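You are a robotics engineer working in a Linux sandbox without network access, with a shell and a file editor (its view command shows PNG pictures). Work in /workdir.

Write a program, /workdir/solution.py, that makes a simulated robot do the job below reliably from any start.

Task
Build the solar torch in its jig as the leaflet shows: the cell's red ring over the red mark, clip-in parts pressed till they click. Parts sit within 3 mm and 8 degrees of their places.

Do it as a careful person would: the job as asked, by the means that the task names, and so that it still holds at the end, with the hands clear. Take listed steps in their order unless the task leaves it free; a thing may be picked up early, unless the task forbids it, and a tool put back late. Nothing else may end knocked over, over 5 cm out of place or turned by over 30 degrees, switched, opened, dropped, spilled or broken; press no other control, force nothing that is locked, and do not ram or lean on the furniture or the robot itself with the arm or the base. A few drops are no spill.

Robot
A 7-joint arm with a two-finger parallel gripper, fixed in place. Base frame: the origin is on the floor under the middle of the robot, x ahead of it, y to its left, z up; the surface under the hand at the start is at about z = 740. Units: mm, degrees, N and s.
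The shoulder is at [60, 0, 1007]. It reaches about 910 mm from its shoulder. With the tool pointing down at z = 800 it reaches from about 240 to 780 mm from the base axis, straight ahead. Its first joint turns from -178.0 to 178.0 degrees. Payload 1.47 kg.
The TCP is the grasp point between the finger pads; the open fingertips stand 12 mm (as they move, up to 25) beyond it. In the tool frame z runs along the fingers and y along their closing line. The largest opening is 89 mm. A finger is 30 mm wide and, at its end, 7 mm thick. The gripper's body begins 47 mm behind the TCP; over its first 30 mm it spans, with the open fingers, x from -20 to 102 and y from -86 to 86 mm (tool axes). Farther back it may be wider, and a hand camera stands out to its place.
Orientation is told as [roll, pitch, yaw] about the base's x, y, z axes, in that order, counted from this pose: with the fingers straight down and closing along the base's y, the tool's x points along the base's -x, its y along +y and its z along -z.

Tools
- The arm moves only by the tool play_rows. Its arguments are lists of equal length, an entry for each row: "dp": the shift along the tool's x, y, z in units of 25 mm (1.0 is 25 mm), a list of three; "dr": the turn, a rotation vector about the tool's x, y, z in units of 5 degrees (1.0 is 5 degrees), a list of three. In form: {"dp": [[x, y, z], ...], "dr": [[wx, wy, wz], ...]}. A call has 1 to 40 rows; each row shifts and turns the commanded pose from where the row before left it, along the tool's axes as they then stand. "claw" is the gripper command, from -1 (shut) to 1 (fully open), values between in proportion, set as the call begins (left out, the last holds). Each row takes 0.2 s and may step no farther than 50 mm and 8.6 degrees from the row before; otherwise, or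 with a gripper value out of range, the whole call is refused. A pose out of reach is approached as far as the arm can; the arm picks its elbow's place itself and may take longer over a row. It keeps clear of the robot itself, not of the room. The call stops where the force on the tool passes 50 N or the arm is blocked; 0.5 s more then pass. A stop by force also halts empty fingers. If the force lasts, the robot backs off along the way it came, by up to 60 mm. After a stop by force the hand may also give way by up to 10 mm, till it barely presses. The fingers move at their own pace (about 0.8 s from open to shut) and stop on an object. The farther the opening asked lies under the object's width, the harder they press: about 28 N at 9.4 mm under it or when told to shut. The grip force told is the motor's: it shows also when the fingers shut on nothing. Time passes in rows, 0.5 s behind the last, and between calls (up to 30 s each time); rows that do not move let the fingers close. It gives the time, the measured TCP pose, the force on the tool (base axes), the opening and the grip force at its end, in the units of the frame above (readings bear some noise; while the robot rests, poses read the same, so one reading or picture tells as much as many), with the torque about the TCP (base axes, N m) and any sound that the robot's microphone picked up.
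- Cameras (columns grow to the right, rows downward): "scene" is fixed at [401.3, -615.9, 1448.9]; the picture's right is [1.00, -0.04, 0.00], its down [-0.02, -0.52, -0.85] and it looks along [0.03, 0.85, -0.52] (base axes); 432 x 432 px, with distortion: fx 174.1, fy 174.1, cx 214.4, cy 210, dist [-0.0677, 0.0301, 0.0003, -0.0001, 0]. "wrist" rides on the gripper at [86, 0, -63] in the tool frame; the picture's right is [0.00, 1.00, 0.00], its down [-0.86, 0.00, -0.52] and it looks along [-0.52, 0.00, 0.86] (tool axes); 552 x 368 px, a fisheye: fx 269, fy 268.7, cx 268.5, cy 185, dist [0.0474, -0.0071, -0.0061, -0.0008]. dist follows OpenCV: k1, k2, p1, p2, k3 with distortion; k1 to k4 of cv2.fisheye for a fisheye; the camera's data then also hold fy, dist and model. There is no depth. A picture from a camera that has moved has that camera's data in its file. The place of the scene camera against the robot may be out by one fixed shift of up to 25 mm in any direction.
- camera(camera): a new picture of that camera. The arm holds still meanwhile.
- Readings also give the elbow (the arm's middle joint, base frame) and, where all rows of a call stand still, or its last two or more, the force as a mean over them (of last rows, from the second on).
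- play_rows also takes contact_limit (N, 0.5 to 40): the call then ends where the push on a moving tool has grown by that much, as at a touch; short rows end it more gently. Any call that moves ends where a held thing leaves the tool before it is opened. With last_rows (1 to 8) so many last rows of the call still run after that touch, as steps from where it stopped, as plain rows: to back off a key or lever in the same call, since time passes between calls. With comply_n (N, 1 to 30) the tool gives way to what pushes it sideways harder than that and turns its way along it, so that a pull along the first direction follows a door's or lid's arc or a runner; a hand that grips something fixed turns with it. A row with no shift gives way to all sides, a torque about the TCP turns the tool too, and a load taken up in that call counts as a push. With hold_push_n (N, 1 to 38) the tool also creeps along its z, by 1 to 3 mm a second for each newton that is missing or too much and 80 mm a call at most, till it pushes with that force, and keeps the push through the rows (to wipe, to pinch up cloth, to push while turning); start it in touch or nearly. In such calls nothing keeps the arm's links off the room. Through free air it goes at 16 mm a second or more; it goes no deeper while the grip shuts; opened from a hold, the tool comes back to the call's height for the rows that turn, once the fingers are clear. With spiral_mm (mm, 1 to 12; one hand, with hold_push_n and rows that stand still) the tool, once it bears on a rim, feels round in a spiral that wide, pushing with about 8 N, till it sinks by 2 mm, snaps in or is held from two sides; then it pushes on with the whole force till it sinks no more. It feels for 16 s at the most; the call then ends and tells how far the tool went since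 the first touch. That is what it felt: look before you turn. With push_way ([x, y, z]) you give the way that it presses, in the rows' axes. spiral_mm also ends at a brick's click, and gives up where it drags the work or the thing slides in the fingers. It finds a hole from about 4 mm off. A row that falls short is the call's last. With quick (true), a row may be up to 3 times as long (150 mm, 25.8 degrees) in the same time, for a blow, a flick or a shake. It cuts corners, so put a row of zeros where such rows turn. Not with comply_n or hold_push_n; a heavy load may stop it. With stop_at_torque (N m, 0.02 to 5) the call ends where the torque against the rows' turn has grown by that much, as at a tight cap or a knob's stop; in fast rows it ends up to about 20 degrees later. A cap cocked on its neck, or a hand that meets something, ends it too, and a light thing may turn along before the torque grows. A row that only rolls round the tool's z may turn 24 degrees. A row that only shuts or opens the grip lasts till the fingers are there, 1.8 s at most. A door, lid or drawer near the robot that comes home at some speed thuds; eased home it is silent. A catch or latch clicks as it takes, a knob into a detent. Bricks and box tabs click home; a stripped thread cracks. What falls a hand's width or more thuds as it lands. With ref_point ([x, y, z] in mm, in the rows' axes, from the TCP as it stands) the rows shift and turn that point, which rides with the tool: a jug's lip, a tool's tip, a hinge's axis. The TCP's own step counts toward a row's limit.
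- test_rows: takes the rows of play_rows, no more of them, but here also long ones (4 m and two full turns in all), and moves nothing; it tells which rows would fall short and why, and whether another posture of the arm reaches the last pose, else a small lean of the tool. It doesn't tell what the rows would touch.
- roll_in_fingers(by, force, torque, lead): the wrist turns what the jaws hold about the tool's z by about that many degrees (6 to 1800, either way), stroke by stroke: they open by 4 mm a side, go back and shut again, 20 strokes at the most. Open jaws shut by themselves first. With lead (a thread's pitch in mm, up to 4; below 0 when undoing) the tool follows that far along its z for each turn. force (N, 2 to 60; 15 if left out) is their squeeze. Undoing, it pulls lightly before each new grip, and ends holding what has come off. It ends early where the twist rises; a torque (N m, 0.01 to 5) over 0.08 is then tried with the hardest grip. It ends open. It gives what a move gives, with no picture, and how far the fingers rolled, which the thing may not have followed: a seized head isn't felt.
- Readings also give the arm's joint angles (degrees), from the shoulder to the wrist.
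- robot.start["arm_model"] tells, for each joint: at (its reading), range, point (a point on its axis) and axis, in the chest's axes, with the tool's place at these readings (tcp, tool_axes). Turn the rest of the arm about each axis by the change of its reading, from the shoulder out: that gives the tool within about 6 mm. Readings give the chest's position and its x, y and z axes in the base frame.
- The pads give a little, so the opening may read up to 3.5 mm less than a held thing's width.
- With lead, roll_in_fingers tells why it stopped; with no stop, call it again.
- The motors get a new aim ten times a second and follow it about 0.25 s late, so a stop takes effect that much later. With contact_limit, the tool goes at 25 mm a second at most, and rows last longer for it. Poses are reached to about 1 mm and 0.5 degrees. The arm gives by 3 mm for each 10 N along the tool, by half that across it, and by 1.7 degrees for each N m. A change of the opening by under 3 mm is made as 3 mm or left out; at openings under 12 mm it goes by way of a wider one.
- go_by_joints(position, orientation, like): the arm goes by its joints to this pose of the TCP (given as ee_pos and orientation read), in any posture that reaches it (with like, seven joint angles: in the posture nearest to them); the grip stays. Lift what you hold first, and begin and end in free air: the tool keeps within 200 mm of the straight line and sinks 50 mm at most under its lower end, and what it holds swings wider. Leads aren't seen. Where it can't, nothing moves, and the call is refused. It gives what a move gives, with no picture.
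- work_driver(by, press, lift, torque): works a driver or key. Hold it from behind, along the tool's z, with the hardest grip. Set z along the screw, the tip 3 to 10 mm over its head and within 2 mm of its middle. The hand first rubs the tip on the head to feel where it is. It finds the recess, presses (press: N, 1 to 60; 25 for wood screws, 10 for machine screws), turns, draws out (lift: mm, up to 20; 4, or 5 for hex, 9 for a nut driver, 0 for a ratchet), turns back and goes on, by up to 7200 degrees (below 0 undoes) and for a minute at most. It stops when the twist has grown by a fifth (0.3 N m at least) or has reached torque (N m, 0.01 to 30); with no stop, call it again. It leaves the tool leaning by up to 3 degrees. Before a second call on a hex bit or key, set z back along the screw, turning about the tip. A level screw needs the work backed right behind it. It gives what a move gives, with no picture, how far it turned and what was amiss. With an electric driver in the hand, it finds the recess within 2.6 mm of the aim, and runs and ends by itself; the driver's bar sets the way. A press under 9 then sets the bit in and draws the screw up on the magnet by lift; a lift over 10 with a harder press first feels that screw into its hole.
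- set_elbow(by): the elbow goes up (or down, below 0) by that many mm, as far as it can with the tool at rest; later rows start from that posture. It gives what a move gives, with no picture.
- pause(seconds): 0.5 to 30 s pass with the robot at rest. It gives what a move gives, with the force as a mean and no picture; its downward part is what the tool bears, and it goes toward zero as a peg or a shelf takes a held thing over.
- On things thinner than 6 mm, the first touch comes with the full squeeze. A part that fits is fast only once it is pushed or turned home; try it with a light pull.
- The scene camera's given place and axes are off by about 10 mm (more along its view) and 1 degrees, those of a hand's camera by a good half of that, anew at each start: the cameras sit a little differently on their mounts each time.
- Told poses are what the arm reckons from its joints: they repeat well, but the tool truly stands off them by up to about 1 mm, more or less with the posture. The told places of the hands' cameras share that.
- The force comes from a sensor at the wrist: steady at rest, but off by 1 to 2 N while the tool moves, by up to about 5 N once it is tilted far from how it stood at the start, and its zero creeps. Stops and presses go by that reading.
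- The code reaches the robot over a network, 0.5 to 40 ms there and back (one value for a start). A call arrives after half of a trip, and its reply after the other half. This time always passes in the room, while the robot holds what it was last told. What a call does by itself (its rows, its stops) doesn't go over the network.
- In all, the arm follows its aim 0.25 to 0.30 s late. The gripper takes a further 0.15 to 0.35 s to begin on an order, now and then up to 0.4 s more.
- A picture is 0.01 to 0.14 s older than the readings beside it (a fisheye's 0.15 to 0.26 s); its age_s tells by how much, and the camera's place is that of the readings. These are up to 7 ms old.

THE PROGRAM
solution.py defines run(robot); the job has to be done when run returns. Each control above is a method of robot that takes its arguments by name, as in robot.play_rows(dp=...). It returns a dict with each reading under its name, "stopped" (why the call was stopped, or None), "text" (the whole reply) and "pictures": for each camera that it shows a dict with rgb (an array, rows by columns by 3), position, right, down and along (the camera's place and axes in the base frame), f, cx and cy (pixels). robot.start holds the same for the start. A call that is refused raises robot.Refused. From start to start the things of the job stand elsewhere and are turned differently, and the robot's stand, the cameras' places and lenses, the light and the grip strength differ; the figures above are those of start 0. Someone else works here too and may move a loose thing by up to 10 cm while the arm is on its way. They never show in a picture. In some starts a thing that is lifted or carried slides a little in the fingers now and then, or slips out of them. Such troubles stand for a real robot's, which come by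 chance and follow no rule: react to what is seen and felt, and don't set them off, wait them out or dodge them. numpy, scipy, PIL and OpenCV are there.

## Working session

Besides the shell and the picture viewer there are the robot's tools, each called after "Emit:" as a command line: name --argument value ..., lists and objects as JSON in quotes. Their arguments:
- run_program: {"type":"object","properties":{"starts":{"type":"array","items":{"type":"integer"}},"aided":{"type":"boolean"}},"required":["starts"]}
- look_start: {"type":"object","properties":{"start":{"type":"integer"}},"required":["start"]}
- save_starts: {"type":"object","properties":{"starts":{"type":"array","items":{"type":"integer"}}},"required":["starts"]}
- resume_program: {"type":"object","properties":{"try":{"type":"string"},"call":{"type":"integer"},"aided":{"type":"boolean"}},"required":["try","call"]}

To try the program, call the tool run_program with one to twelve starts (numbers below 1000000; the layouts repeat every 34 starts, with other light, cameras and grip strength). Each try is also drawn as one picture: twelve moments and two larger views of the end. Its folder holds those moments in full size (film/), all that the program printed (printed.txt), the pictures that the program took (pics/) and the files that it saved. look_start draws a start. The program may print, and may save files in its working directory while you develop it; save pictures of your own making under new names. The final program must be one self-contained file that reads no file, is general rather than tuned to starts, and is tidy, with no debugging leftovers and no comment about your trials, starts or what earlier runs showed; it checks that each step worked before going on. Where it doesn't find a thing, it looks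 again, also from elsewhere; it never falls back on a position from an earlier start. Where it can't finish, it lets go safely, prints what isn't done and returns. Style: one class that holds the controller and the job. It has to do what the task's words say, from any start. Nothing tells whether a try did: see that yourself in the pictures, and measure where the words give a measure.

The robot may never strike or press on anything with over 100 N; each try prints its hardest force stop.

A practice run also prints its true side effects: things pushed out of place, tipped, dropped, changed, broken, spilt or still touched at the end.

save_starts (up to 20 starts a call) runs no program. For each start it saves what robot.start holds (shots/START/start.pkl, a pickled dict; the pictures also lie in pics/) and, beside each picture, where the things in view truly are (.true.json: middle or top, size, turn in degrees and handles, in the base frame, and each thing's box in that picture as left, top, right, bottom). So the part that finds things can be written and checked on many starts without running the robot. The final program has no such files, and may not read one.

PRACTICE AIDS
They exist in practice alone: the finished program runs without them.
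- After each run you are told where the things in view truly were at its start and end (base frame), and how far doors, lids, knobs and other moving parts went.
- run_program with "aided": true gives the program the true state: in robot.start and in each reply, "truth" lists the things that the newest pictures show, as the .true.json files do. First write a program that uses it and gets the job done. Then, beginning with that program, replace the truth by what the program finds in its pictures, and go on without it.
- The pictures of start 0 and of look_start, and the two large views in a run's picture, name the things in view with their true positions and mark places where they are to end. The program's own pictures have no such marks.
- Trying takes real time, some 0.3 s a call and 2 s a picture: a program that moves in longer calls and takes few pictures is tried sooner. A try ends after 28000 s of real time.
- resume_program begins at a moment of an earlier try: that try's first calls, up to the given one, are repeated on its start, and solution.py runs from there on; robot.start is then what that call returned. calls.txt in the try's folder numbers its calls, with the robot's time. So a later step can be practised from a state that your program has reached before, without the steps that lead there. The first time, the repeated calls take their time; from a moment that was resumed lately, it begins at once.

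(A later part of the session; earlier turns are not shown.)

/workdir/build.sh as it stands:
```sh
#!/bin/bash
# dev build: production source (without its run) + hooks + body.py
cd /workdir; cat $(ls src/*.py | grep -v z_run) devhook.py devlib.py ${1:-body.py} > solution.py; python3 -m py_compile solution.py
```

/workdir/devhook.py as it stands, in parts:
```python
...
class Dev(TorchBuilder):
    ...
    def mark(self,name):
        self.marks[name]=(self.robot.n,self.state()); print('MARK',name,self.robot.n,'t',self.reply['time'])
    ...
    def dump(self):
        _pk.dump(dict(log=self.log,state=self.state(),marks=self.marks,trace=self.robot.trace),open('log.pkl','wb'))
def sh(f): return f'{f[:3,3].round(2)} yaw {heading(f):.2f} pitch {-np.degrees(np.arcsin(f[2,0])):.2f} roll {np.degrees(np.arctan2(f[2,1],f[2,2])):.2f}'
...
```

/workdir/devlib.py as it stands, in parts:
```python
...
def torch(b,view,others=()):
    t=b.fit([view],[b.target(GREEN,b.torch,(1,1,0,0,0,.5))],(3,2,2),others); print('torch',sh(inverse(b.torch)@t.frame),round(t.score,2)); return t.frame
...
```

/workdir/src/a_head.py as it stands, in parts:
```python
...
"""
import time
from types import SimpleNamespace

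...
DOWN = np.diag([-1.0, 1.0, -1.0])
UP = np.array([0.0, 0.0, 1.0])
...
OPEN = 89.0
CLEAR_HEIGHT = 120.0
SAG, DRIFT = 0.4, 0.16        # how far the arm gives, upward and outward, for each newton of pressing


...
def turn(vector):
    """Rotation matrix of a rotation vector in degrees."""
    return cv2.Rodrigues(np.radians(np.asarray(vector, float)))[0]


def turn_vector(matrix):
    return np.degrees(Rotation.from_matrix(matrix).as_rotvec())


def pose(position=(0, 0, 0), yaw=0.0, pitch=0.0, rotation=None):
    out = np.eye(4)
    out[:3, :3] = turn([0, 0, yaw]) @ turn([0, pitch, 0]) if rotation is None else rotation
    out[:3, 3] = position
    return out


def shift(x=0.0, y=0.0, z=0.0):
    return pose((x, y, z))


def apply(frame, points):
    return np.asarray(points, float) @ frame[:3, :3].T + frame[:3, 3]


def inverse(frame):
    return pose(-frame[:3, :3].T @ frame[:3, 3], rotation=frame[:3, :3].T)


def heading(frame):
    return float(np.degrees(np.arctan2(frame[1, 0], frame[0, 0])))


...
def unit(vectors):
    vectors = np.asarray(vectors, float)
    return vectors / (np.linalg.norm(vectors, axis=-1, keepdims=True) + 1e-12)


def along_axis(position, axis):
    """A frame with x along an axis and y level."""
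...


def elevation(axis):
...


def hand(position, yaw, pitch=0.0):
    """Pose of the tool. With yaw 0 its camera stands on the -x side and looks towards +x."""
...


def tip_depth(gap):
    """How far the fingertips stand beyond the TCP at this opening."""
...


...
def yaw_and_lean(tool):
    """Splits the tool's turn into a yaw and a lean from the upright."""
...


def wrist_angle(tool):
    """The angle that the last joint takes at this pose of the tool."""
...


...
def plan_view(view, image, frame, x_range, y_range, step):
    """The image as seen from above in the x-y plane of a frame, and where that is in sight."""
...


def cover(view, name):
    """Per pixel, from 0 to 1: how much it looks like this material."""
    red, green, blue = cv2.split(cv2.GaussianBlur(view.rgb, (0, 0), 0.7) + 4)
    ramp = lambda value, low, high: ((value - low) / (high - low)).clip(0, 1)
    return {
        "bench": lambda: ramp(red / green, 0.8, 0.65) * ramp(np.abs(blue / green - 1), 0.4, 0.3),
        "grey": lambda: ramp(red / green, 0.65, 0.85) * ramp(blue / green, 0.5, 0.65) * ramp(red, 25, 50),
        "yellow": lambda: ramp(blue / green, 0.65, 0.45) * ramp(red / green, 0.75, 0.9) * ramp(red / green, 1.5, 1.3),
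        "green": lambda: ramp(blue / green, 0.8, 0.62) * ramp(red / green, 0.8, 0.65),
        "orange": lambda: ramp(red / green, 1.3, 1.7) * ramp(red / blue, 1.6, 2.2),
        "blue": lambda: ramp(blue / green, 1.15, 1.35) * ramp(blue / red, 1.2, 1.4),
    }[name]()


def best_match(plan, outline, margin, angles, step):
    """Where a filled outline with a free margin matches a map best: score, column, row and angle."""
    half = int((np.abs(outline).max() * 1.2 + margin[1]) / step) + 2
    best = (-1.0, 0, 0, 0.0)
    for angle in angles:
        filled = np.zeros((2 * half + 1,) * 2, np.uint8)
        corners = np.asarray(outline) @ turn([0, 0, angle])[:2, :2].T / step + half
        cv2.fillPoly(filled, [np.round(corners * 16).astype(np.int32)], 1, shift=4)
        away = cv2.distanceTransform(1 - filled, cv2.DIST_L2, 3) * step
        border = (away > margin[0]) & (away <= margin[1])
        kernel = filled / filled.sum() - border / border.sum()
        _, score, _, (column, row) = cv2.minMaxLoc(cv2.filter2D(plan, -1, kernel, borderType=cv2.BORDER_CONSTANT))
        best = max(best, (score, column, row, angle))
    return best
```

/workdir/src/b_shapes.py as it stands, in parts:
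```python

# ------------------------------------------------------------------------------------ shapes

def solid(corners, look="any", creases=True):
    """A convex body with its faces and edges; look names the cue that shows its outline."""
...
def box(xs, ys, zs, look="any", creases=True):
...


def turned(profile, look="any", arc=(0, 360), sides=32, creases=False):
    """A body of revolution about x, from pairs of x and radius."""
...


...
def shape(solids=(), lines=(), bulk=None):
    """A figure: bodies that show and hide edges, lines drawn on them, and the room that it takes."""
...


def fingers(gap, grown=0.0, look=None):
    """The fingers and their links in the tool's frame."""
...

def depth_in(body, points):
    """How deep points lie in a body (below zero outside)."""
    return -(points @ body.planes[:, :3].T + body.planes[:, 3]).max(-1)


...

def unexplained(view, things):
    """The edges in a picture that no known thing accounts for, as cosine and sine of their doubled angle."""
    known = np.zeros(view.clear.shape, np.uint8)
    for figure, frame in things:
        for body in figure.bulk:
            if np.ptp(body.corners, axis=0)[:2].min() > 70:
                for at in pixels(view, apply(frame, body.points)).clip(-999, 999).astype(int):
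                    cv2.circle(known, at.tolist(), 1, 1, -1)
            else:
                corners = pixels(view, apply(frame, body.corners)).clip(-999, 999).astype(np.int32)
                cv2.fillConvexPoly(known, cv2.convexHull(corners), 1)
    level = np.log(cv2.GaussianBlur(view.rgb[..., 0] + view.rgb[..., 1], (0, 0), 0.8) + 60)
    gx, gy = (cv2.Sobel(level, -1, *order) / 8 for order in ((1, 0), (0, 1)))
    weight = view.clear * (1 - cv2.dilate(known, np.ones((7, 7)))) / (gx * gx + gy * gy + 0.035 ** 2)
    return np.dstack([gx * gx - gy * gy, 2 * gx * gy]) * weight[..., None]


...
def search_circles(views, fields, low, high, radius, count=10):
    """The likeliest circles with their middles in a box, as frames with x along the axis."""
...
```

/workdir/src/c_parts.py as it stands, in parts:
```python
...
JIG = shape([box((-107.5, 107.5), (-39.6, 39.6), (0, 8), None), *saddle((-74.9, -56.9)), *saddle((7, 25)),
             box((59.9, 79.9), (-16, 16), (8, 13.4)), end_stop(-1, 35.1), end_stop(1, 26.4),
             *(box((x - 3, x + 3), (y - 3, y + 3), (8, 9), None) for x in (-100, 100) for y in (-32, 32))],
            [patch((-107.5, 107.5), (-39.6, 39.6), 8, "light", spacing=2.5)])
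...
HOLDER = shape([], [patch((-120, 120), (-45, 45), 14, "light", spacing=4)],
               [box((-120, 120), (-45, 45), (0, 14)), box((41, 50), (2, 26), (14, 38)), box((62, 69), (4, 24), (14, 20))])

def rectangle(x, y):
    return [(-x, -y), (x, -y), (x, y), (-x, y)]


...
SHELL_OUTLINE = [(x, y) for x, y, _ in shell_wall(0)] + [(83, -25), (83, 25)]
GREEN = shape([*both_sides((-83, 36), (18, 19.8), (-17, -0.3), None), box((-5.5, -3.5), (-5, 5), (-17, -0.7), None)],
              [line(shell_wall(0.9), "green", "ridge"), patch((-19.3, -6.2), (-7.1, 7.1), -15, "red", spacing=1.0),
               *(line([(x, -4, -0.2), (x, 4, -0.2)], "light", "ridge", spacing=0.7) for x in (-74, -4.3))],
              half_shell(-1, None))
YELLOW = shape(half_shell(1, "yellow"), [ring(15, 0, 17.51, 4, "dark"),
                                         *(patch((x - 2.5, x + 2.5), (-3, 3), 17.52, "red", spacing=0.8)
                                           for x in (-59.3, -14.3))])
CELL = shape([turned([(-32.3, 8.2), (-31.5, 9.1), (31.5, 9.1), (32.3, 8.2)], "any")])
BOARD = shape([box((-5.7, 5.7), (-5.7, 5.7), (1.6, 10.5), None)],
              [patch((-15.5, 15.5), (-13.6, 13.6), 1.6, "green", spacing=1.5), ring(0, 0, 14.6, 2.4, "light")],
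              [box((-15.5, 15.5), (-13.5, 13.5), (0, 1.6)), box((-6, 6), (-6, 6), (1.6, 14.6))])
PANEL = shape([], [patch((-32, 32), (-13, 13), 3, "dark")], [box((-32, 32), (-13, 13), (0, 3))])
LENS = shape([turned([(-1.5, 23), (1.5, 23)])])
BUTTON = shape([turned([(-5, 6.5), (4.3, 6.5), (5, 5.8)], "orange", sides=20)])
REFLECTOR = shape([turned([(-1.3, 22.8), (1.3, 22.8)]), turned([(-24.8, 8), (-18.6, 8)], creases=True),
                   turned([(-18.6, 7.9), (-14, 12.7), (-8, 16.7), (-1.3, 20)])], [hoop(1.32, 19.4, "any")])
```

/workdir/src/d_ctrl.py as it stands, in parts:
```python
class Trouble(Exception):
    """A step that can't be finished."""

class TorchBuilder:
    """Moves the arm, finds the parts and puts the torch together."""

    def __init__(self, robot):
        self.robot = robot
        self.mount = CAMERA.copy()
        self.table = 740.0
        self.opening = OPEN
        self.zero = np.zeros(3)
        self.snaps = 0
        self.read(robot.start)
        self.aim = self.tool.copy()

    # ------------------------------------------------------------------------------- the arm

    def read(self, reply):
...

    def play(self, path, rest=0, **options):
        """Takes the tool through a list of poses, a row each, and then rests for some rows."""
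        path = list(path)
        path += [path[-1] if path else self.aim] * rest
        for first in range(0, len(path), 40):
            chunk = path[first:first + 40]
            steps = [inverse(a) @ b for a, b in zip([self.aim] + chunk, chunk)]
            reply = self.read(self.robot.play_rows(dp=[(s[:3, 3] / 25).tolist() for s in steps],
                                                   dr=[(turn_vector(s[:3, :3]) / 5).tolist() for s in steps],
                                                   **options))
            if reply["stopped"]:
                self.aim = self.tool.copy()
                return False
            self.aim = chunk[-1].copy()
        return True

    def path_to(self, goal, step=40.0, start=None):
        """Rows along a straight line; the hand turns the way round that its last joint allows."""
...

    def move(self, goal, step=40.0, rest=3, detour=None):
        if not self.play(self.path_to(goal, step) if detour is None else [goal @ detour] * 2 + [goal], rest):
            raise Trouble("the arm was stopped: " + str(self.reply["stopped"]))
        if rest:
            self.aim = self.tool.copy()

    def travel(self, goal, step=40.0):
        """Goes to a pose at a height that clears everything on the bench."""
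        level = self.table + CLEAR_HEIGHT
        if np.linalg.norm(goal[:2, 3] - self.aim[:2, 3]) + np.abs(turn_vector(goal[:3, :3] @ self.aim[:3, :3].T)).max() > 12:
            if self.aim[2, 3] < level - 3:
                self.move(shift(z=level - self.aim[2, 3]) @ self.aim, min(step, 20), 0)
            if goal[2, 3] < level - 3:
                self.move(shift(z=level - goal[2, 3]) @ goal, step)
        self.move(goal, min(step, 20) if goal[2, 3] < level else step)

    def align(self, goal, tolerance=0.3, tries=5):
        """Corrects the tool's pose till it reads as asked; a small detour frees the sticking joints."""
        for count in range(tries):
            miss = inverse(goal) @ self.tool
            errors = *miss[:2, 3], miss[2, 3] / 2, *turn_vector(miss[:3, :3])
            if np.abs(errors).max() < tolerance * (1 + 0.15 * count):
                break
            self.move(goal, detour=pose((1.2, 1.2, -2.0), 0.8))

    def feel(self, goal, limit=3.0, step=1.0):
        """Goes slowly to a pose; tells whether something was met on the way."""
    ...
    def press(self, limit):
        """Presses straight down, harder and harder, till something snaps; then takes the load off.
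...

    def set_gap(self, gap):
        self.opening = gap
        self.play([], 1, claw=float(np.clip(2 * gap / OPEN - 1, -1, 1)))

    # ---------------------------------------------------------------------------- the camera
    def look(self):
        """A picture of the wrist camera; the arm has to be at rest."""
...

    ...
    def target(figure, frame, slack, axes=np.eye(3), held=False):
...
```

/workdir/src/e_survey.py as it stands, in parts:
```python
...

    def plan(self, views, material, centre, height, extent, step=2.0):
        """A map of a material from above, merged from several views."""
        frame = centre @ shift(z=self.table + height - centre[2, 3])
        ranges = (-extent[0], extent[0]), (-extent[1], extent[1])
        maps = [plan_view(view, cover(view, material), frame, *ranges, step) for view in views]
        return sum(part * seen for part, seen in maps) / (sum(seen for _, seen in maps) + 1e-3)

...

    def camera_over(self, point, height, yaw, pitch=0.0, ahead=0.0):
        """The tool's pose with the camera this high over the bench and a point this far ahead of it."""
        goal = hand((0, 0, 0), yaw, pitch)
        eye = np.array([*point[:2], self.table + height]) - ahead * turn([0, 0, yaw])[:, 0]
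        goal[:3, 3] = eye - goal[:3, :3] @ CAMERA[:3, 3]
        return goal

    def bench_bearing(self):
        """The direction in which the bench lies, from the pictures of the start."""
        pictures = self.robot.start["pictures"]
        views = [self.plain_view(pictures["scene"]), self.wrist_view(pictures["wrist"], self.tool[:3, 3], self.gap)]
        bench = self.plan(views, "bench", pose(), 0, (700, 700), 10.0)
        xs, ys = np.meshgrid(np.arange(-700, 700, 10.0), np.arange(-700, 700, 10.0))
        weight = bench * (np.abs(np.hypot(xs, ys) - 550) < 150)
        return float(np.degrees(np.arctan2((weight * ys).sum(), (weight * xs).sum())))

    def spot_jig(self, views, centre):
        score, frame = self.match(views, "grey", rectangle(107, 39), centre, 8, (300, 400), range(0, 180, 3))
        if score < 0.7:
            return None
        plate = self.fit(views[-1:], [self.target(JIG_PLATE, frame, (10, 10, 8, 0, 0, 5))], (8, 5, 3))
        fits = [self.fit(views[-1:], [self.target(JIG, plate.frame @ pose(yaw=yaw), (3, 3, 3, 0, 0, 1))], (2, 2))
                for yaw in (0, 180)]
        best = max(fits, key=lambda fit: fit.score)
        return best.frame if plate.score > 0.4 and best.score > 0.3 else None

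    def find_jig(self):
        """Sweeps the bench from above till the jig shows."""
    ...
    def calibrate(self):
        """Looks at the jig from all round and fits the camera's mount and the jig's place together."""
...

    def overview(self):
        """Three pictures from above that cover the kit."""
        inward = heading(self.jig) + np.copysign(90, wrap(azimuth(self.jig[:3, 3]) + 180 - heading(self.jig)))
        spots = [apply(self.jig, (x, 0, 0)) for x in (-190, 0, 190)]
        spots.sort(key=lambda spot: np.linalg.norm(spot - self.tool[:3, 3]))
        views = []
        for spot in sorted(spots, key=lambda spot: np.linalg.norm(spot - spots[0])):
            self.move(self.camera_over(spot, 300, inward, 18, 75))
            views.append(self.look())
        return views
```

```bash
cd /workdir
python3 - <<'EOF'
s=open('src/b_shapes.py').read()
s=s.replace('''def unexplained(view, things):
    """The edges in a picture that no known thing accounts for, as cosine and sine of their doubled angle."""
    known''','''def unknown(view, things):
    """Per pixel: whether it shows neither a known thing nor the edge of a known plate."""
    known''')
s=s.replace('''    level = np.log(cv2.GaussianBlur''','''    return view.clear * (1 - cv2.dilate(known, np.ones((7, 7))))


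def unexplained(view, things):
    """The edges in a picture that no known thing accounts for, as cosine and sine of their doubled angle."""
    level = np.log(cv2.GaussianBlur''').replace("weight = view.clear * (1 - cv2.dilate(known, np.ones((7, 7)))) / (","weight = unknown(view, things) / (")
s=s.replace("if np.ptp(body.corners, axis=0)[:2].min() > 70:","if np.ptp(body.corners[:, 1]) > 70 > np.ptp(body.corners[:, 2]):")
s=s.replace('''def depth_in(''','''def gripper(gap):
    """The bodies of the whole hand: fingers, palm, camera and wrist."""
    return fingers(gap).solids + [box((-22, 22), (-48, 48), (-80, -47)), box((20, 104), (-35, 35), (-95, -47)),
                                  box((-52, 52), (-52, 52), (-260, -80))]


def gather(things, points=()):
    """Bodies in their frames and loose points, merged for quick tests of distance."""
    bodies = [(body, frame) for solids, frame in things for body in solids]
    planes = [body.planes @ inverse(frame) for body, frame in bodies]
    return SimpleNamespace(planes=np.vstack(planes), firsts=np.cumsum([0] + [len(p) for p in planes[:-1]]),
                           points=np.vstack([apply(frame, body.points[::2]) for body, frame in bodies]
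                                            + [np.reshape(points, (-1, 3))]))


def distance(fixed, moving, frame):
    """About how far two gathered sets of bodies stand apart, the second of them in a frame."""
    def nearest(bodies, points):
        heights = points @ bodies.planes[:, :3].T + bodies.planes[:, 3]
        return np.maximum.reduceat(heights, bodies.firsts, 1).min()
    return min(nearest(fixed, apply(frame, moving.points)), nearest(moving, apply(inverse(frame), fixed.points)))


def depth_in(''')
open('src/b_shapes.py','w').write(s)

s=open('src/a_head.py').read()
s=s.replace('''        "blue": lambda: ramp(blue / green, 1.15''','''        "other": lambda: 1 - cover(view, "bench"),
        "blue": lambda: ramp(blue / green, 1.15''')
a=s.index('def best_match'); b=s.index('# ------------------------------------------------------------------------------------ shapes') if '--- shapes' in s else len(s)
s=s[:a]+'''def best_matches(plan, outline, angles, count, step):
    """Where a filled outline with a free margin matches a map best: score, column, row and angle of each place."""
    size = np.linalg.norm(outline, axis=1).max()
    half = int((size + 9) / step) + 2
    scores = []
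    for angle in angles:
        filled = np.zeros((2 * half + 1,) * 2, np.uint8)
        corners = np.asarray(outline) @ turn([0, 0, angle])[:2, :2].T / step + half
        cv2.fillPoly(filled, [np.round(corners * 16).astype(np.int32)], 1, shift=4)
        away = cv2.distanceTransform(1 - filled, cv2.DIST_L2, 3) * step
        border = (away > 3) & (away <= 9)
        scores.append(cv2.filter2D(plan, -1, filled / filled.sum() - border / border.sum(),
                                   borderType=cv2.BORDER_CONSTANT))
    best, which = np.max(scores, 0), np.argmax(scores, 0)
    found = []
    for _ in range(count):
        _, score, _, (column, row) = cv2.minMaxLoc(best)
        found.append((score, column, row, angles[which[row, column]]))
        cv2.circle(best, (column, row), int((size + 10) / step), -1, -1)
    return found


'''+s[b:]
open('src/a_head.py','w').write(s)

s=open('src/c_parts.py').read()
s=s.replace('''BUTTON = shape([turned([(-5, 6.5), (4.3, 6.5), (5, 5.8)], "orange", sides=20)])''','''BUTTON = shape([solid(turned([(0, 6.5), (9.3, 6.5), (10, 5.8)], sides=20).corners[:, ::-1], "orange", False)])''')
s=s.replace('''def rectangle(x, y):
    return [(-x, -y), (x, -y), (x, y), (-x, y)]
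''','''LEAFLET = shape([], [], [solid([(x, y, z) for x in (-215, 215) for y, z in ((0, 0), (153, 265), (195, 0))])])


def rectangle(x, y):
    return [(-x, -y), (x, -y), (x, y), (-x, y)]


def disc(radius):
    return [(radius * np.cos(angle), radius * np.sin(angle)) for angle in np.radians(range(0, 360, 20))]
''')
s+='''

def part(figure, seat, width, tips, hover, gate, along=0.0, home=None, colour=None, outline=None, rest=pose(),
         presses=()):
    """What the job needs to know of a part.

    seat: its frame in the torch; home: its frame in the holder; rest: its frame when it lies on the bench;
    width, tips, along: how wide it is between the fingers, and how high and where along it their tips stand;
    hover: a height over the seat at which it touches nothing; gate: it has gone in if it gets lower than this;
    colour, outline: how it looks from above; presses: where in the torch (x, z) it is pressed till it clicks.
    """
    return SimpleNamespace(**locals())


PARTS = {
    "green shell": part(GREEN, pose(), 39.6, -15, 18, 2.5, along=-24, colour="green", outline=SHELL_OUTLINE,
                        rest=pose((0, 0, 22.5), pitch=-4.2)),
    "cell": part(CELL, shift(-39.7, 0, -6), 18, -2, 19, 12.8, home=pose((-75, -24, 18), 180), colour="blue",
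                 outline=rectangle(32, 9), rest=shift(z=9), presses=[(-39.7, 3)]),
    "switch board": part(BOARD, shift(15.3, 0, -1.2), 12, 5.8, 8, 2.2, home=shift(-5, 20, 22), colour="green",
                         outline=rectangle(15, 13)),
    "reflector": part(REFLECTOR, shift(69), 45.6, -3.5, 14, 6.0, outline=disc(20)),
    "lens": part(LENS, shift(75.7), 46, -3.5, 14, 6.0, home=shift(104, 14, 26), outline=disc(23)),
    "yellow shell": part(YELLOW, pose(), 39.6, 3, 14, 6.0, along=-10, colour="yellow", outline=SHELL_OUTLINE,
                         presses=[(-37, 17.5)]),
    "solar panel": part(PANEL, shift(-36.8, 0, 17.5), 26, 1.0, 6, 1.5, home=shift(-75, 22, 22), colour="blue",
                        outline=rectangle(32, 13), presses=[(-37, 20.5)]),
    "push button": part(BUTTON, shift(15, 0, 14), 13, 6, 10, 5.0, colour="orange", outline=disc(6.5),
                        presses=[(15, 24)]),
}
FIGURES = {"jig": JIG, "holder": HOLDER, "leaflet": LEAFLET, **{name: spec.figure for name, spec in PARTS.items()}}
'''
open('src/c_parts.py','w').write(s)

s=open('src/e_survey.py').read()
a=s.index('    def plan('); b=s.index('    def camera_over')
s=s[:a]+'''    def things(self, *left_out):
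        return [(FIGURES[name], frame) for name, frame in self.where.items() if name not in left_out]

    def plan(self, views, images, centre, height, extent, step=2.0):
        """A map from above, merged from an image for each of several views."""
        frame = centre @ shift(z=self.table + height - centre[2, 3])
        ranges = (-extent[0], extent[0]), (-extent[1], extent[1])
        maps = [plan_view(view, image, frame, *ranges, step) for view, image in zip(views, images)]
        return sum(part * seen for part, seen in maps) / (sum(seen for _, seen in maps) + 1e-3)

    def match(self, views, images, outline, centre, height, extent, angles, count=1):
        """The best places for an outline round a centre: the score and the frame on the bench of each."""
        matches = best_matches(self.plan(views, images, centre, height, extent), outline, angles, count, 2.0)
        return [(score, centre @ pose((2.0 * column - extent[0], 2.0 * row - extent[1], self.table - centre[2, 3]), angle))
                for score, column, row, angle in matches]

'''+s[b:]
s=s.replace('''self.plan(views, "bench", pose(), 0, (700, 700), 10.0)''','''self.plan(views, [cover(view, "bench") for view in views], pose(), 0, (700, 700), 10.0)''')
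s=s.replace('''score, frame = self.match(views, "grey", rectangle(107, 39), centre, 8, (300, 400), range(0, 180, 3))''','''(score, frame), = self.match(views, [cover(view, "grey") for view in views], rectangle(107, 39), centre, 8,
                                     (300, 400), range(0, 180, 3))''')
s=s[:s.index('    def overview')]+'''    def overview(self):
        """Three pictures from above that cover the kit."""
        spots = [apply(self.jig, (x, 0, 0)) for x in (-190, 0, 190)]
        if np.linalg.norm(spots[0] - self.tool[:3, 3]) > np.linalg.norm(spots[2] - self.tool[:3, 3]):
            spots.reverse()
        self.set_gap(OPEN)
        views = []
        for spot in spots:
            self.travel(self.camera_over(spot, 300, heading(self.jig) - 90, 18, 105))
            views.append(self.look())
        return views

    def survey(self):
        """Finds the holder, the leaflet and the parts that are still loose, and maps what else is on the bench."""
        views = self.overview()
        self.where["jig"] = self.jig
        self.spot_holder(views)
        edge = self.where["holder"] @ shift(y=120)
        (_, frame), = self.match(views, [cover(view, "other") for view in views], rectangle(210, 12),
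                                 pose(edge[:3, 3], heading(self.jig)), 0, (340, 66), range(-9, 10))
        self.where["leaflet"] = frame @ shift(y=-14)
        for name in ("yellow shell", "green shell", "push button", "reflector"):
            if name not in self.done:
                self.where.pop(name, None)
        for name in ("yellow shell", "green shell", "push button", "reflector"):
            if name not in self.done:
                self.leads[name] = self.spot(name, views, self.jig @ shift(y=50), (340, 240))
                if self.leads[name]:
                    self.where[name] = self.leads[name][0]
        self.map_bench(views)
        return views

    def spot_holder(self, views):
        (score, frame), = self.match(views, [cover(view, "grey") for view in views], rectangle(120, 45),
                                     self.jig @ shift(y=160), 14, (280, 160), range(-24, 25, 3))
        holder = self.fit(views, [self.target(HOLDER, frame, (8, 8, 0, 0, 0, 4))], (8, 5, 3, 2))
        if score < 0.6 or holder.score < 0.3:
            raise Trouble("the parts holder was not found")
        self.where["holder"] = holder.frame
        for name, spec in PARTS.items():
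            if spec.home is not None and name not in self.taken:
                self.where[name] = holder.frame @ spec.home

    def map_bench(self, views):
        """Notes where the bench is bare, and where things stand that are no part of the job."""
        xs, ys = np.meshgrid(np.arange(-400, 400, 4.0), np.arange(-260, 260, 4.0))
        self.cells = apply(self.jig, np.dstack([xs, ys, 0 * xs]))
        maps = [[plan_view(view, image, self.jig, (-400, 400), (-260, 260), 4.0)[0]
                 for image in (cover(view, "bench") * view.clear, unknown(view, self.things()))] for view in views]
        self.bare = cv2.medianBlur((np.max([bench for bench, _ in maps], 0) > 0.5).astype(np.uint8), 3)
        strange = (1 - self.bare) * (np.max([new for _, new in maps], 0) > 0.5)
        for figure, frame in self.things():
            local = apply(inverse(frame), self.cells)
            for body in figure.bulk:
                low, high = body.corners.min(0)[:2] - 14, body.corners.max(0)[:2] + 14
                strange[((local[..., :2] > low) & (local[..., :2] < high)).all(2)] = 0
        strange = cv2.morphologyEx(strange, cv2.MORPH_OPEN, np.ones((4, 4))) * (ys > -120)
        outline = self.cells[(strange - cv2.erode(strange, np.ones((3, 3)))) > 0]
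        self.clutter = np.vstack([outline + UP * height for height in (5, 20, 38)])

    # --------------------------------------------------------------------------- finding a part

    def spot(self, name, views, centre, extent):
        """The places where a part may lie in these pictures, the likeliest first."""
        spec, things = PARTS[name], self.things(name)
        views = [view for view in views if view is not None]
        if spec.colour is None:
            fields = [unexplained(view, things) for view in views]
            images = [np.linalg.norm(field, axis=2) for field in fields]
        else:
            images = [cover(view, spec.colour) * unknown(view, things) for view in views]
        angles = [0] if name in ROUND else range(0, 180, 4)
        found = []
        for score, frame in self.match(views, images, spec.outline, centre, 14, extent, angles, 5):
            if score < 0.15:
                break
            if spec.colour is None:
                middle = frame[:3, 3]
                near = sorted(range(len(views)), key=lambda k: np.linalg.norm(views[k].pose[:3, 3] - middle))[:3]
                guesses = search_circles([views[k] for k in near], [fields[k] for k in near],
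                                         middle + [-24, -24, 0], middle + [24, 24, 44], 21.3, 6)
                guesses = [guess @ pose(yaw=yaw) for guess in guesses for yaw in (0, 180)]
            elif name in ROUND:
                guesses = [shift(z=self.support(frame[:3, 3])) @ frame]
            else:
                guesses = [frame @ pose((x, 0, 0), yaw) @ spec.rest for yaw in (0, 180) for x in (-7, 0, 7)]
            best = max((self.refine(name, views, guess) for guess in guesses), key=lambda fit: fit.score)
            if best.score > 0.2:
                found.append((score * best.score, best.frame))
        return [frame for _, frame in sorted(found, key=lambda entry: -entry[0])]

    def support(self, point):
        """The height over the bench of the plate that lies under a point."""
        for name, (x, y, top) in (("jig", (107, 39, 8)), ("holder", (120, 45, 14))):
            if (np.abs(apply(inverse(self.where[name]), point)[:2]) < (x, y)).all():
                return top
        return 0

    def refine(self, name, views, frame):
        """Fits a part to the pictures from a rough place."""
        plates = [(FIGURES[other], self.where[other]) for other in ("jig", "holder")]
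        if name == "reflector":
            fit = self.fit(views, [self.target(REFLECTOR, frame, (3, 3, 3, 0, 8, 8), frame[:3, :3])], (4, 2.5, 2), plates)
            fit.frame = along_axis(fit.frame[:3, 3], fit.frame[:3, 0])
            return fit
        slack = (5, 5, 3 * (name in ROUND and len(views) > 1), 0, 0, 4 * (name not in ROUND))
        return self.fit(views, [self.target(PARTS[name].figure, frame, slack)], (7, 4, 2.5, 2), plates)

    def view_of(self, point, yaw, ahead):
        """A picture from the upright hand with a point this far ahead of the camera."""
        for height in (183, 220, 260, 300):
            goal = self.camera_over(point, height, yaw, 0, ahead)
            if self.passes([goal]):
                break
        self.travel(goal)
        return self.look()

    def close_views(self, name, frame):
        if name == "reflector":
            yaws = heading(self.jig) - 90 + np.array([-115, 0, 115]) * np.copysign(1, wrist_angle(self.tool))
            return [self.view_of(apply(frame, (-8, 0, 0)), yaw, 80) for yaw in yaws]
        if name == "push button":
            yaws = heading(self.jig) - 90 + np.array([-90, 90]) * np.copysign(1, wrist_angle(self.tool))
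            return [self.view_of(frame[:3, 3], yaw, 60) for yaw in yaws]
        ahead = {"lens": 90, "green shell": 70, "yellow shell": 70}.get(name, 40)
        return [self.view_of(frame[:3, 3], heading(frame) + self.side(name), ahead)]

    @staticmethod
    def side(name):
        """The hand's yaw against a part: the camera stands over the torch's head, but over its body for the lens."""
        return 0 if name == "lens" else 180

    def find(self, name):
        """A part's exact frame. It looks where the part was last seen, then round about, then over the whole bench."""
        leads, surveys = [self.where[name]] if name in self.where else [], 0
        for _ in range(9):
            if not leads:
                surveys += 1
                if surveys > 2:
                    break
                views = self.survey()
                leads = self.leads.get(name) or self.spot(name, views, self.jig @ shift(y=50), (340, 240))
                leads = [self.where[name]] * (name in self.where and PARTS[name].home is not None) + leads[:3]
                continue
            lead = leads.pop(0)
            self.set_gap(OPEN)
            views = self.close_views(name, lead)
            best = self.refine(name, views, lead)
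            if best.score < SURE[name] or name == "reflector":
                nearby = self.spot(name, views, lead @ pose(rotation=lead[:3, :3].T), (150, 150))
                best = max([best] + [self.refine(name, views, frame) for frame in nearby[:2]], key=lambda fit: fit.score)
            moved = inverse(lead) @ best.frame
            if np.linalg.norm(moved[:3, 3]) > 25 or (name not in ROUND and abs(heading(moved)) > 25):
                if best.score > 0.6 * SURE[name]:
                    leads.insert(0, best.frame)
            elif best.score >= SURE[name]:
                self.where[name] = best.frame
                return best.frame
        raise Trouble(f"the {name} was not found")
'''
open('src/e_survey.py','w').write(s)
open('src/c_parts.py','a').write('''ROUND = ("reflector", "lens", "push button")
SURE = {"green shell": 0.55, "cell": 0.55, "switch board": 0.6, "reflector": 0.42, "lens": 0.3, "yellow shell": 0.5,
        "solar panel": 0.6, "push button": 0.55}        # the share of a part's edges that has to be found
''')

s=open('src/d_ctrl.py').read()
a=s.index('    def travel('); b=s.index('    def align')
s=s[:a]+'''    def passes(self, path):
        """Whether the hand keeps clear of the leaflet at these poses."""
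        if "leaflet" not in self.where:
            return True
        leaflet = gather([(LEAFLET.bulk, self.where["leaflet"])])
        hand_bodies = gather([(gripper(self.opening), pose())])
        return all(distance(leaflet, hand_bodies, step) > 8 for step in path)

    def travel(self, goal, step=40.0):
        """Goes to a pose at a height that clears everything on the bench."""
        for level in self.table + CLEAR_HEIGHT + np.array([0, 40, 80, 120, 160]):
            start, end = (shift(z=max(0, level - frame[2, 3])) @ frame for frame in (self.aim, goal))
            path = self.path_to(end, step, start)
            if self.passes(path[:-1]):
                break
        self.run_through(self.path_to(start, 20) + path + self.path_to(goal, 20, end))

'''+s[b:]
a=s.index('    def move('); b=s.index('    def passes')
s=s[:a]+'''    def run_through(self, path):
        """Moves through free air and comes to rest."""
        if not self.play(path, 3):
            raise Miss("the arm was stopped: " + str(self.reply["stopped"]))
        self.aim = self.tool.copy()

    def move(self, goal, step=40.0):
        self.run_through(self.path_to(goal, step))

'''+s[b:]
s=s.replace("self.move(goal, detour=pose((1.2, 1.2, -2.0), 0.8))","self.run_through([goal @ pose((1.2, 1.2, -2.0), 0.8)] * 2 + [goal])")
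s=s.replace('''class TorchBuilder:''','''class Miss(Trouble):
    """Something went wrong that may be put right by trying again."""


class TorchBuilder:''')
s=s.replace('''        self.snaps = 0
''','''        self.snaps = 0
        self.where, self.leads = {}, {}
        self.taken, self.done = set(), []
        self.holding = None
''',1)
s=s.replace('''    def set_gap(self, gap):
        self.opening = gap
        self.play([], 1, claw=float(np.clip(2 * gap / OPEN - 1, -1, 1)))''','''    def set_gap(self, gap):
        if gap != self.opening:
            self.opening = gap
            self.play([], 1, claw=float(np.clip(2 * gap / OPEN - 1, -1, 1)))''')
open('src/d_ctrl.py','w').write(s)
EOF
cat > src/f_handle.py <<'EOF'

    # ------------------------------------------------------------------------ choosing a grip

    def surroundings(self, *left_out, extra=()):
        """All that the hand must not touch."""
        bench = [box((-450, 450), (-300, 300), (-20, 0))], self.jig
        return gather([bench, *((figure.bulk, frame) for figure, frame in self.things(*left_out)), *extra], self.clutter)

    def choose(self, grips, worlds):
        """The cheapest grip that leaves room round the hand, else the one with the most room.

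        A grip has a cost, a pose of the tool, the width that is held and the opening on the way there.
        """
        hands, best = {}, (-np.inf, None)
        for grip in sorted(grips, key=lambda grip: grip.cost):
            for gap in (grip.opening, grip.width):
                if gap not in hands:
                    hands[gap] = gather([(gripper(gap), pose())])
            room = distance(worlds[grip.width], hands[grip.opening], grip.tool)
            if room > best[0]:
                room = min(room, distance(worlds[grip.width], hands[grip.width], grip.tool))
            if room > best[0] and self.reachable(grip.tool):
                best = room, grip
                if room > 2.4:
                    break
        return best

    def reachable(self, goal):
        """Whether the arm can lean the hand into a pose."""
        if np.linalg.norm(yaw_and_lean(goal)[1]) < 12:
            return True
        above = self.backed(goal)
        path = self.path_to(above, 60) + self.path_to(goal, 60, above)
        path = path[::-1][::len(path) // 40 + 1][::-1]
        reply = self.robot.test_rows(**self.rows(path))
        return "fall short" not in reply["text"] or "no row" in reply["text"]

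    def backed(self, goal):
        """A pose drawn back along the fingers to the height for travel."""
        return goal @ shift(z=min(-20, (self.table + CLEAR_HEIGHT - goal[2, 3]) / goal[2, 2]))

    @staticmethod
    def grip(cost, tool, width, room=12.0, direct=True):
        return SimpleNamespace(cost=cost + abs(wrist_angle(tool)) / 400, tool=tool, width=width, opening=width + room,
                               direct=direct)

    def plain_grips(self, name, frame):
        spec = PARTS[name]
        turns = range(0, 360, 15) if name == "push button" else (0, 180)
        slides = (0, -10, 10) if "shell" in name else (0,)
        return [self.grip((yaw != 0) * (name != "push button") + abs(slide) / 5 + (12 - room) / 3,
                          frame @ hand((spec.along + slide, 0, spec.tips + tip_depth(spec.width)), self.side(name) + yaw),
                          spec.width, room)
                for yaw in turns for slide in slides for room in (12, 7) if abs(spec.along + slide + 24) < 11 or name != "green shell"]

    def reflector_grips(self, frame):
        """Grips across the rim or the neck. Only one square to the axis, across the rim, can set it in the torch."""
        grips = []
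        for (along, width), spin, slant, side, offset, room in product(
                ((0, 45.6), (-21.7, 16.0)), range(0, 360, 15), (-45, -32, -20, -9, 0, 9, 20, 32, 45, 60, 75),
                (0, 180), (0, -11, 11), (12, 6)):
            tool = (frame @ pose(rotation=turn([spin, 0, 0])) @ hand((along, 0, 0), 0, slant) @ pose(yaw=side)
                    @ shift(x=offset, z=3.5 - tip_depth(width)))
            if -tool[2, 2] < np.cos(np.radians(LEAN + 1)):
                continue
            lean = np.linalg.norm(yaw_and_lean(tool)[1])
            direct = along == 0 and abs(slant) < 10 and offset == 0
            cost = abs(slant) / 6 if direct else 10 + max(0, 32 - slant - LEAN) / 15 + abs(offset) / 20 + (along != 0)
            grips.append(self.grip(cost + lean / 30 + abs(tool[2, 1]) * 3 + (12 - room) / 4, tool, width, room, direct))
        return grips

    def plan_grip(self, name, frame, left_out=()):
        """The room round the best grip for a part, and that grip."""
        if name != "reflector":
            return self.choose(self.plain_grips(name, frame), {PARTS[name].width: self.surroundings(name, *left_out)})
        rim, _, bowl = REFLECTOR.bulk
        shrunk = solid(bowl.corners * [1, 0.85, 0.85] + [3, 0, 0])
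        return self.choose(self.reflector_grips(frame),
                           {45.6: self.surroundings(name), 16.0: self.surroundings(name, extra=[([rim, shrunk], frame)])})

    # ------------------------------------------------------------------------ holding a part

    def pick(self, name, frame, grip):
        """Takes a part and lifts it."""
        self.set_gap(grip.opening)
        self.travel(self.backed(grip.tool))
        self.move(grip.tool @ shift(z=-45), 15)
        self.zero = self.force.copy()
        met = self.feel(grip.tool @ shift(z=-6), step=3)
        if not met:
            self.align(grip.tool @ shift(z=-6))
            met = self.feel(grip.tool, step=1.5) and (inverse(grip.tool) @ self.tool)[2, 3] < -1.5
        if met:
            raise Miss(f"the fingers met something on the way to the {name}")
        self.set_gap(max(0.0, grip.width - 12))
        self.play([], 2)
        self.taken.add(name)
        self.holding = SimpleNamespace(name=name, width=grip.width, frame=self.squared(inverse(self.tool) @ frame, name))
        self.check_grip()
        self.holding.seen = self.see_held(self.holding.frame)
        del self.where[name]
        self.move(shift(z=25) @ self.tool, 5)
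        self.check_grip()

    @staticmethod
    def squared(held, name):
        """A part's frame in the tool once the pads have centred it and turned it flat to them."""
        if name == "push button":
            ahead = unit(np.cross([0, 1, 0], held[:3, 2]))
            return pose(held[:3, 3] * [1, 0, 1], rotation=np.column_stack([ahead, [0, 1, 0], np.cross(ahead, [0, 1, 0])])
                        @ turn([0, 0, 0]))
        ahead = unit(held[:3, 0] * [1, 0, 1])
        across = np.array([0, -np.sign(ahead[0]), 0])
        return pose(held[:3, 3] * [1, 0, 1], rotation=np.column_stack([ahead, across, np.cross(ahead, across)]))

    def check_grip(self):
        held = self.holding
        if not -4.5 < self.gap - held.width < 2.5:
            raise Miss(f"the {held.name} is not between the fingers")

    def see_held(self, frame):
        figure = PARTS[self.holding.name].figure
        return self.fit([self.look()], [self.target(figure, frame, (3, 0.5, 1.5, 0.3, 4, 0.3), held=True)], (9, 5, 3, 2))

    def recheck_held(self):
        """Looks whether the part has slid in the fingers."""
        held = self.holding
        self.check_grip()
        now = self.see_held(held.seen.frame)
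        print("   held", sh(inverse(held.frame) @ held.seen.frame), round(held.seen.score, 2), "slide", sh(inverse(held.seen.frame) @ now.frame), round(now.score, 2))
        if min(now.score, held.seen.score) > 0.4:
            held.frame = now.frame @ inverse(held.seen.frame) @ held.frame
            held.seen = now

    def release(self, room=9.0):
        """Opens the fingers a little and draws them back."""
        self.set_gap(self.holding.width + room)
        self.holding = None
        self.move(self.tool @ shift(z=-35), 5)

    def free_spot(self):
        """The place on the bare bench, in front of the jig, with the most room round it."""
        bare = self.bare.copy()
        for figure, frame in self.things():
            for body in figure.bulk:
                corners = (apply(inverse(self.jig) @ frame, body.corners)[:, :2] + [400, 260]) / 4
                cv2.fillConvexPoly(bare, cv2.convexHull(corners.astype(np.int32)), 0)
        room = 4 * cv2.distanceTransform(bare, cv2.DIST_L2, 5)
        away = np.linalg.norm(self.cells - apply(self.jig, (0, -105, 0)), axis=2)
        return self.cells.reshape(-1, 3)[np.argmax(np.minimum(room, 65) - 0.1 * away)]

    def set_aside(self):
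        """Lays what the hand holds on the bare bench, the way it rests."""
        held, spot = self.holding, self.free_spot()
        spec, options = PARTS[held.name], []
        for yaw in heading(self.jig) + np.array([0, 180, 45, 135, 225, 315]):
            frame = pose(spot, yaw) @ spec.rest
            if held.name == "reflector":
                upright = elevation(DOWN @ held.frame[:3, 0])
                frame = pose(spot, yaw, -np.clip(32, upright - LEAN, upright + LEAN))
                frame[2, 3] += self.table - min(apply(frame, body.corners)[:, 2].min() for body in spec.figure.bulk)
            options.append(self.grip(len(options) // 2, frame @ inverse(held.frame), held.width, 9))
        _, grip = self.choose(options, {held.width: self.surroundings()})
        goal = (grip or options[0]).tool
        self.travel(shift(z=30) @ goal, 25)
        self.check_grip()
        self.zero = self.force.copy()
        self.feel(shift(z=5) @ goal, 2, 3) or self.feel(shift(z=-6) @ goal, 1.5, 0.7)
        self.where[held.name] = self.tool @ held.frame
        self.release()

    def fetch(self, name):
        """Takes a part in a grip that can set it in the torch."""
        for _ in range(4):
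            frame = self.find(name)
            room, grip = self.plan_grip(name, frame)
            print("   grip", name, round(room, 1), grip and (grip.direct, grip.width, grip.opening, yaw_and_lean(grip.tool)))
            if room < 0.3:
                raise Trouble(f"the fingers have no room at the {name}")
            self.pick(name, frame, grip)
            if grip.direct:
                return
            self.set_aside()
        raise Trouble(f"the {name} could not be turned for the torch")

    # ---------------------------------------------------------------------------- the assembly

    def measure_torch(self, yaw, x=0.0):
        """Looks at the torch, which has a little play in the jig, and notes where its parts stand."""
        view = self.view_of(apply(self.torch, (x, 0, 0)), heading(self.torch) + yaw, 65)
        shell = "yellow shell" if "yellow shell" in self.done else "green shell"
        inside = [(PARTS[name].figure, self.torch @ PARTS[name].seat) for name in self.done
                  if list(PARTS).index(name) > list(PARTS).index(shell)]
        fit = self.fit([view], [self.target(PARTS[shell].figure, self.torch, (1.5, 1.5, 0, 0, 0, 0.7))], (4, 2.5, 2), inside)
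        print("   torch", sh(inverse(self.jig) @ fit.frame), round(fit.score, 2))
        if fit.score > 0.4:
            self.torch = fit.frame
        for name in self.done:
            self.where[name] = self.torch @ PARTS[name].seat
        return view

    def insert(self, name):
        """Lowers the held part into its seat, feeling round where it stands on something, and lets go."""
        spec, held = PARTS[name], self.holding
        seat = self.torch @ spec.seat
        if name == "push button":
            seat = seat @ pose(yaw=180)
        self.travel(shift(z=spec.hover + 22) @ seat @ inverse(held.frame), 25)
        self.recheck_held()
        self.zero = self.force.copy()
        self.feel(shift(z=spec.hover) @ seat @ inverse(held.frame), step=3)
        for dx, dy in SEARCH:
            goal = seat @ shift(dx, dy) @ inverse(held.frame)
            self.move(shift(z=spec.hover) @ goal, 5)
            self.align(shift(z=spec.hover) @ goal)
            self.zero = self.force.copy()
            self.feel(shift(z=-2.5) @ goal)
            self.check_grip()
            height = (self.tool @ held.frame)[2, 3] - seat[2, 3]
            print("   lowered", dx, dy, sh(inverse(seat) @ self.tool @ held.frame), self.reply.get("heard"))
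            if height < spec.gate:
                self.move(self.tool @ shift(z=-0.4))
                self.where[name] = seat
                return self.release()
            self.move(shift(z=spec.hover - height) @ self.tool, 3)
        raise Miss(f"the {name} does not go into its seat")

    def click_home(self, name):
        """Presses a part with the shut fingers till it clicks."""
        self.set_gap(0)
        for x, top in PARTS[name].presses:
            goal = self.torch @ hand((x, 0, top + tip_depth(0)), 180)
            self.move(shift(z=14) @ goal, 10)
            self.zero = self.force.copy()
            self.feel(shift(z=-3) @ goal)
            touch = self.tool[2, 3] - goal[2, 3]
            snapped, height = self.press(36)
            print("   pressed", name, round(touch, 1), snapped, self.snaps, round(height - goal[2, 3], 1), (self.tool - goal)[:2, 3].round(1))
            self.move(shift(z=14) @ self.tool, 5)

    def install(self, name):
        self.fetch(name)
        self.insert(name)
        self.click_home(name) if PARTS[name].presses else None
        self.done.append(name)
        self.set_gap(OPEN)
        view = self.measure_torch(180, 20)
        seat = self.torch @ PARTS[name].seat
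        fit = self.fit([view], [self.target(PARTS[name].figure, seat, (2, 2, 1, 1, 2, 2))], (4, 2.5, 2))
        print("   seated", name, sh(inverse(seat) @ fit.frame), round(fit.score, 2))
EOF
python3 - <<'EOF'
s=open('/workdir/src/a_head.py').read()
s=s.replace('import time\n','from itertools import product\n').replace('CLEAR_HEIGHT = 120.0\n','CLEAR_HEIGHT = 120.0\nLEAN = 45.0\n')
open('/workdir/src/a_head.py','w').write(s)
open('/workdir/src/c_parts.py','a').write('SEARCH = [(0, 0), (1, 0), (-1, 0), (0, 1), (0, -1), (2, 0), (-2, 0), (3, 0), (-3, 0)]\n')
s=open('/workdir/src/d_ctrl.py').read()
s=s.replace('''            steps = [inverse(a) @ b for a, b in zip([self.aim] + chunk, chunk)]
            reply = self.read(self.robot.play_rows(dp=[(s[:3, 3] / 25).tolist() for s in steps],
                                                   dr=[(turn_vector(s[:3, :3]) / 5).tolist() for s in steps],
                                                   **options))
''','''            reply = self.read(self.robot.play_rows(**self.rows(chunk), **options))
''').replace('''    def play(self''','''    def rows(self, path):
        steps = [inverse(a) @ b for a, b in zip([self.aim] + path, path)]
        return {"dp": [(step[:3, 3] / 25).tolist() for step in steps],
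                "dr": [(turn_vector(step[:3, :3]) / 5).tolist() for step in steps]}

    def play(self''')
open('/workdir/src/d_ctrl.py','w').write(s)
EOF
echo > devlib.py
cat > body.py <<'EOF'
def run(robot):
    b=Dev(robot)
    try:
        b.find_jig(); b.calibrate(); b.survey(); b.torch=b.jig@shift(z=40)
        for k,f in b.where.items(): print(k,sh(inverse(b.jig)@f))
        for t in (b.jig@hand((0,-100,40),90,-45),b.jig@hand((0,700,40),90,-45)):
            a=b.backed(t); print(robot.test_rows(**b.rows((b.path_to(a,60)+b.path_to(t,60,a))[-40:]))); b.robot.n+=1
        b.mark('survey')
        for name in PARTS:
            b.install(name); b.mark(name)
    finally:
        b.dump()
EOF
./build.sh
```

```text
(no output)
```

Emit:
run_program --starts '[5]' --aided true

```text
start 5: the program crashed; ended at 508 s after 314 calls; force stops 0; side effects: pt panel is still touched; picture: runs/018_start5/film.png
truly, at the start (base frame, mm): green torch shell middle [654.0, 245.0, 751.0], turned 3.0 degrees; switch board middle [700.0, 72.0, 769.0], turned -92.0 degrees; reflector cup middle [633.0, 320.0, 753.0], turned -168.0 degrees; torch lens middle [689.0, -37.0, 766.0], turned -92.0 degrees; torch cell middle [658.0, 143.0, 758.0], turned 88.0 degrees; yellow torch shell middle [652.0, -127.0, 753.0], turned -177.0 degrees; narrow solar panel middle [704.0, 142.0, 764.0], turned -92.0 degrees; push button middle [715.0, -14.0, 759.0], turned -49.0 degrees; blue terminal block middle [552.0, -229.0, 755.0], turned -90.0 degrees; yellow fuse middle [552.0, -279.0, 755.0], turned -90.0 degrees; relay middle [607.0, -230.0, 761.0], turned -90.0 degrees; green terminal block middle [552.0, -330.0, 755.0], turned 90.0 degrees; grey terminal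 block middle [607.0, -279.0, 755.0], turned -90.0 degrees; component holder middle [607.0, -280.0, 746.0], turned -90.0 degrees; relay middle [607.0, -330.0, 761.0], turned 90.0 degrees; capacitor middle [662.0, -230.0, 765.0], turned -90.0 degrees
truly, at the end (base frame, mm): green torch shell middle [557.0, 78.0, 768.0], turned -90.0 degrees; yellow torch shell middle [557.0, 78.0, 793.0], turned -90.0 degrees; narrow solar panel middle [702.0, 142.0, 763.0], turned -93.0 degrees; torch parts holder middle [680.0, 67.0, 759.0], turned -92.0 degrees; torch leaflet middle [876.0, 120.0, 873.0], turned -92.0 degrees; thumb bolt middle [723.0, 401.0, 814.0], turned -90.0 degrees; mirror disc middle [522.0, 386.0, 748.0], turned -90.0 degrees; thumb bolt middle [723.0, 453.0, 814.0], turned -90.0 degrees; bolt holder middle [722.0, 477.0, 756.0], turned -90.0 degrees; light bar holder middle [617.0, 467.0, 749.0], turned -90.0 degrees; lantern pillar middle [722.0, 504.0, 794.0], turned -90.0 degrees; lantern globe middle [522.0, 468.0, 777.0], turned -90.0 degrees; light bar middle [617.0, 530.0, 769.0], turned -90.0 degrees; lantern pillar middle [722.0, 552.0, 794.0], turned -90.0 degrees; component holder middle [607.0, -280.0, 746.0], turned -90.0 degrees; lamp core middle [522.0, 543.0, 759.0], turned -82.0 degrees
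rray([-32.49,   0.81,   0.  ])))
   held [0.72 0.06 1.02] yaw -0.02 pitch -1.02 roll 0.00 0.56 slide [ 0.17 -0.13  0.21] yaw 0.02 pitch -0.24 roll -0.00 0.47
   lowered 0 0 [0.08 0.19 2.  ] yaw 0.05 pitch -0.24 roll 0.10 None
   torch [-1.26 -0.15 40.  ] yaw 0.09 pitch -0.00 roll 0.00 0.94
   seated reflector [ 0.58 -0.24 -0.04] yaw -0.03 pitch 0.05 roll -0.03 0.47
MARK reflector 218 t 335.1
   grip lens 8.5 (True, 46, 58, (-91.58119153002414, array([ 0., -0.,  0.])))
   held [ 1.39 -0.02 -0.35] yaw 0.00 pitch -1.53 roll 0.00 0.66 slide [ 0.43  0.01 -0.26] yaw 0.00 pitch -0.09 roll -0.00 0.88
   lowered 0 0 [0.23 0.6  6.05] yaw -0.19 pitch -0.19 roll 0.10 None
   lowered 1 0 [ 1.43 -0.1   7.85] yaw -0.19 pitch -0.19 roll 0.10 None
   lowered -1 0 [-1.94 -0.53  7.84] yaw 0.01 pitch 0.01 roll -0.30 None
   lowered 0 1 [-0.    1.5   6.15] yaw 0.11 pitch -0.09 roll -0.20 None
   lowered 0 -1 [ 0.08 -0.79  5.54] yaw 0.11 pitch 0.21 roll 0.10 None
   torch [-2.2  -0.07 40.  ] yaw 0.04 pitch -0.00 roll 0.00 0.9
   seated lens [ 0.51  0.06 -0.02] yaw -0.13 pitch 0.03 roll 0.00 0.58
MARK lens 263 t 417.6
   grip yellow shell 3.0 (True, 39.6, 51.6, (2.9415790032790334, array([ 0., -0.,  0.])))
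   held [-0.25 -0.2   0.93] yaw -0.26 pitch -1.10 roll 0.01 0.71 slide [-0.09 -0.03 -0.04] yaw -0.08 pitch 0.02 roll 0.02 0.73
   lowered 0 0 [0.79 0.37 1.34] yaw 0.07 pitch 0.12 roll -0.18 None
   pressed yellow shell 0.1 True 2 -1.1 [ 0.1 -0.4]
   torch [-1.37 -0.1  40.  ] yaw -0.11 pitch -0.00 roll 0.00 0.61
   seated yellow shell [0.17 0.16 0.4 ] yaw 0.15 pitch -0.85 roll 0.40 0.74
MARK yellow shell 302 t 487.7
   grip solar panel 9.0 (True, 26, 38, (88.44838941552943, array([ 0., -0.,  0.])))
Traceback (most recent call last):
  File "solution.py", line 1328, in run
    b.install(name); b.mark(name)
    ~~~~~~~~~^^^^^^
  File "solution.py", line 1271, in install
    self.fetch(name)
    ~~~~~~~~~~^^^^^^
  File "solution.py", line 1209, in fetch
    self.pick(name, frame, grip)
    ~~~~~~~~~^^^^^^^^^^^^^^^^^^^
  File "solution.py", line 1128, in pick
    self.check_grip()
    ~~~~~~~~~~~~~~~^^
  File "solution.py", line 1148, in check_grip
    raise Miss(f"the {held.name} is not between the fingers")
<run_path>.Miss: the solar panel is not between the fingers
```

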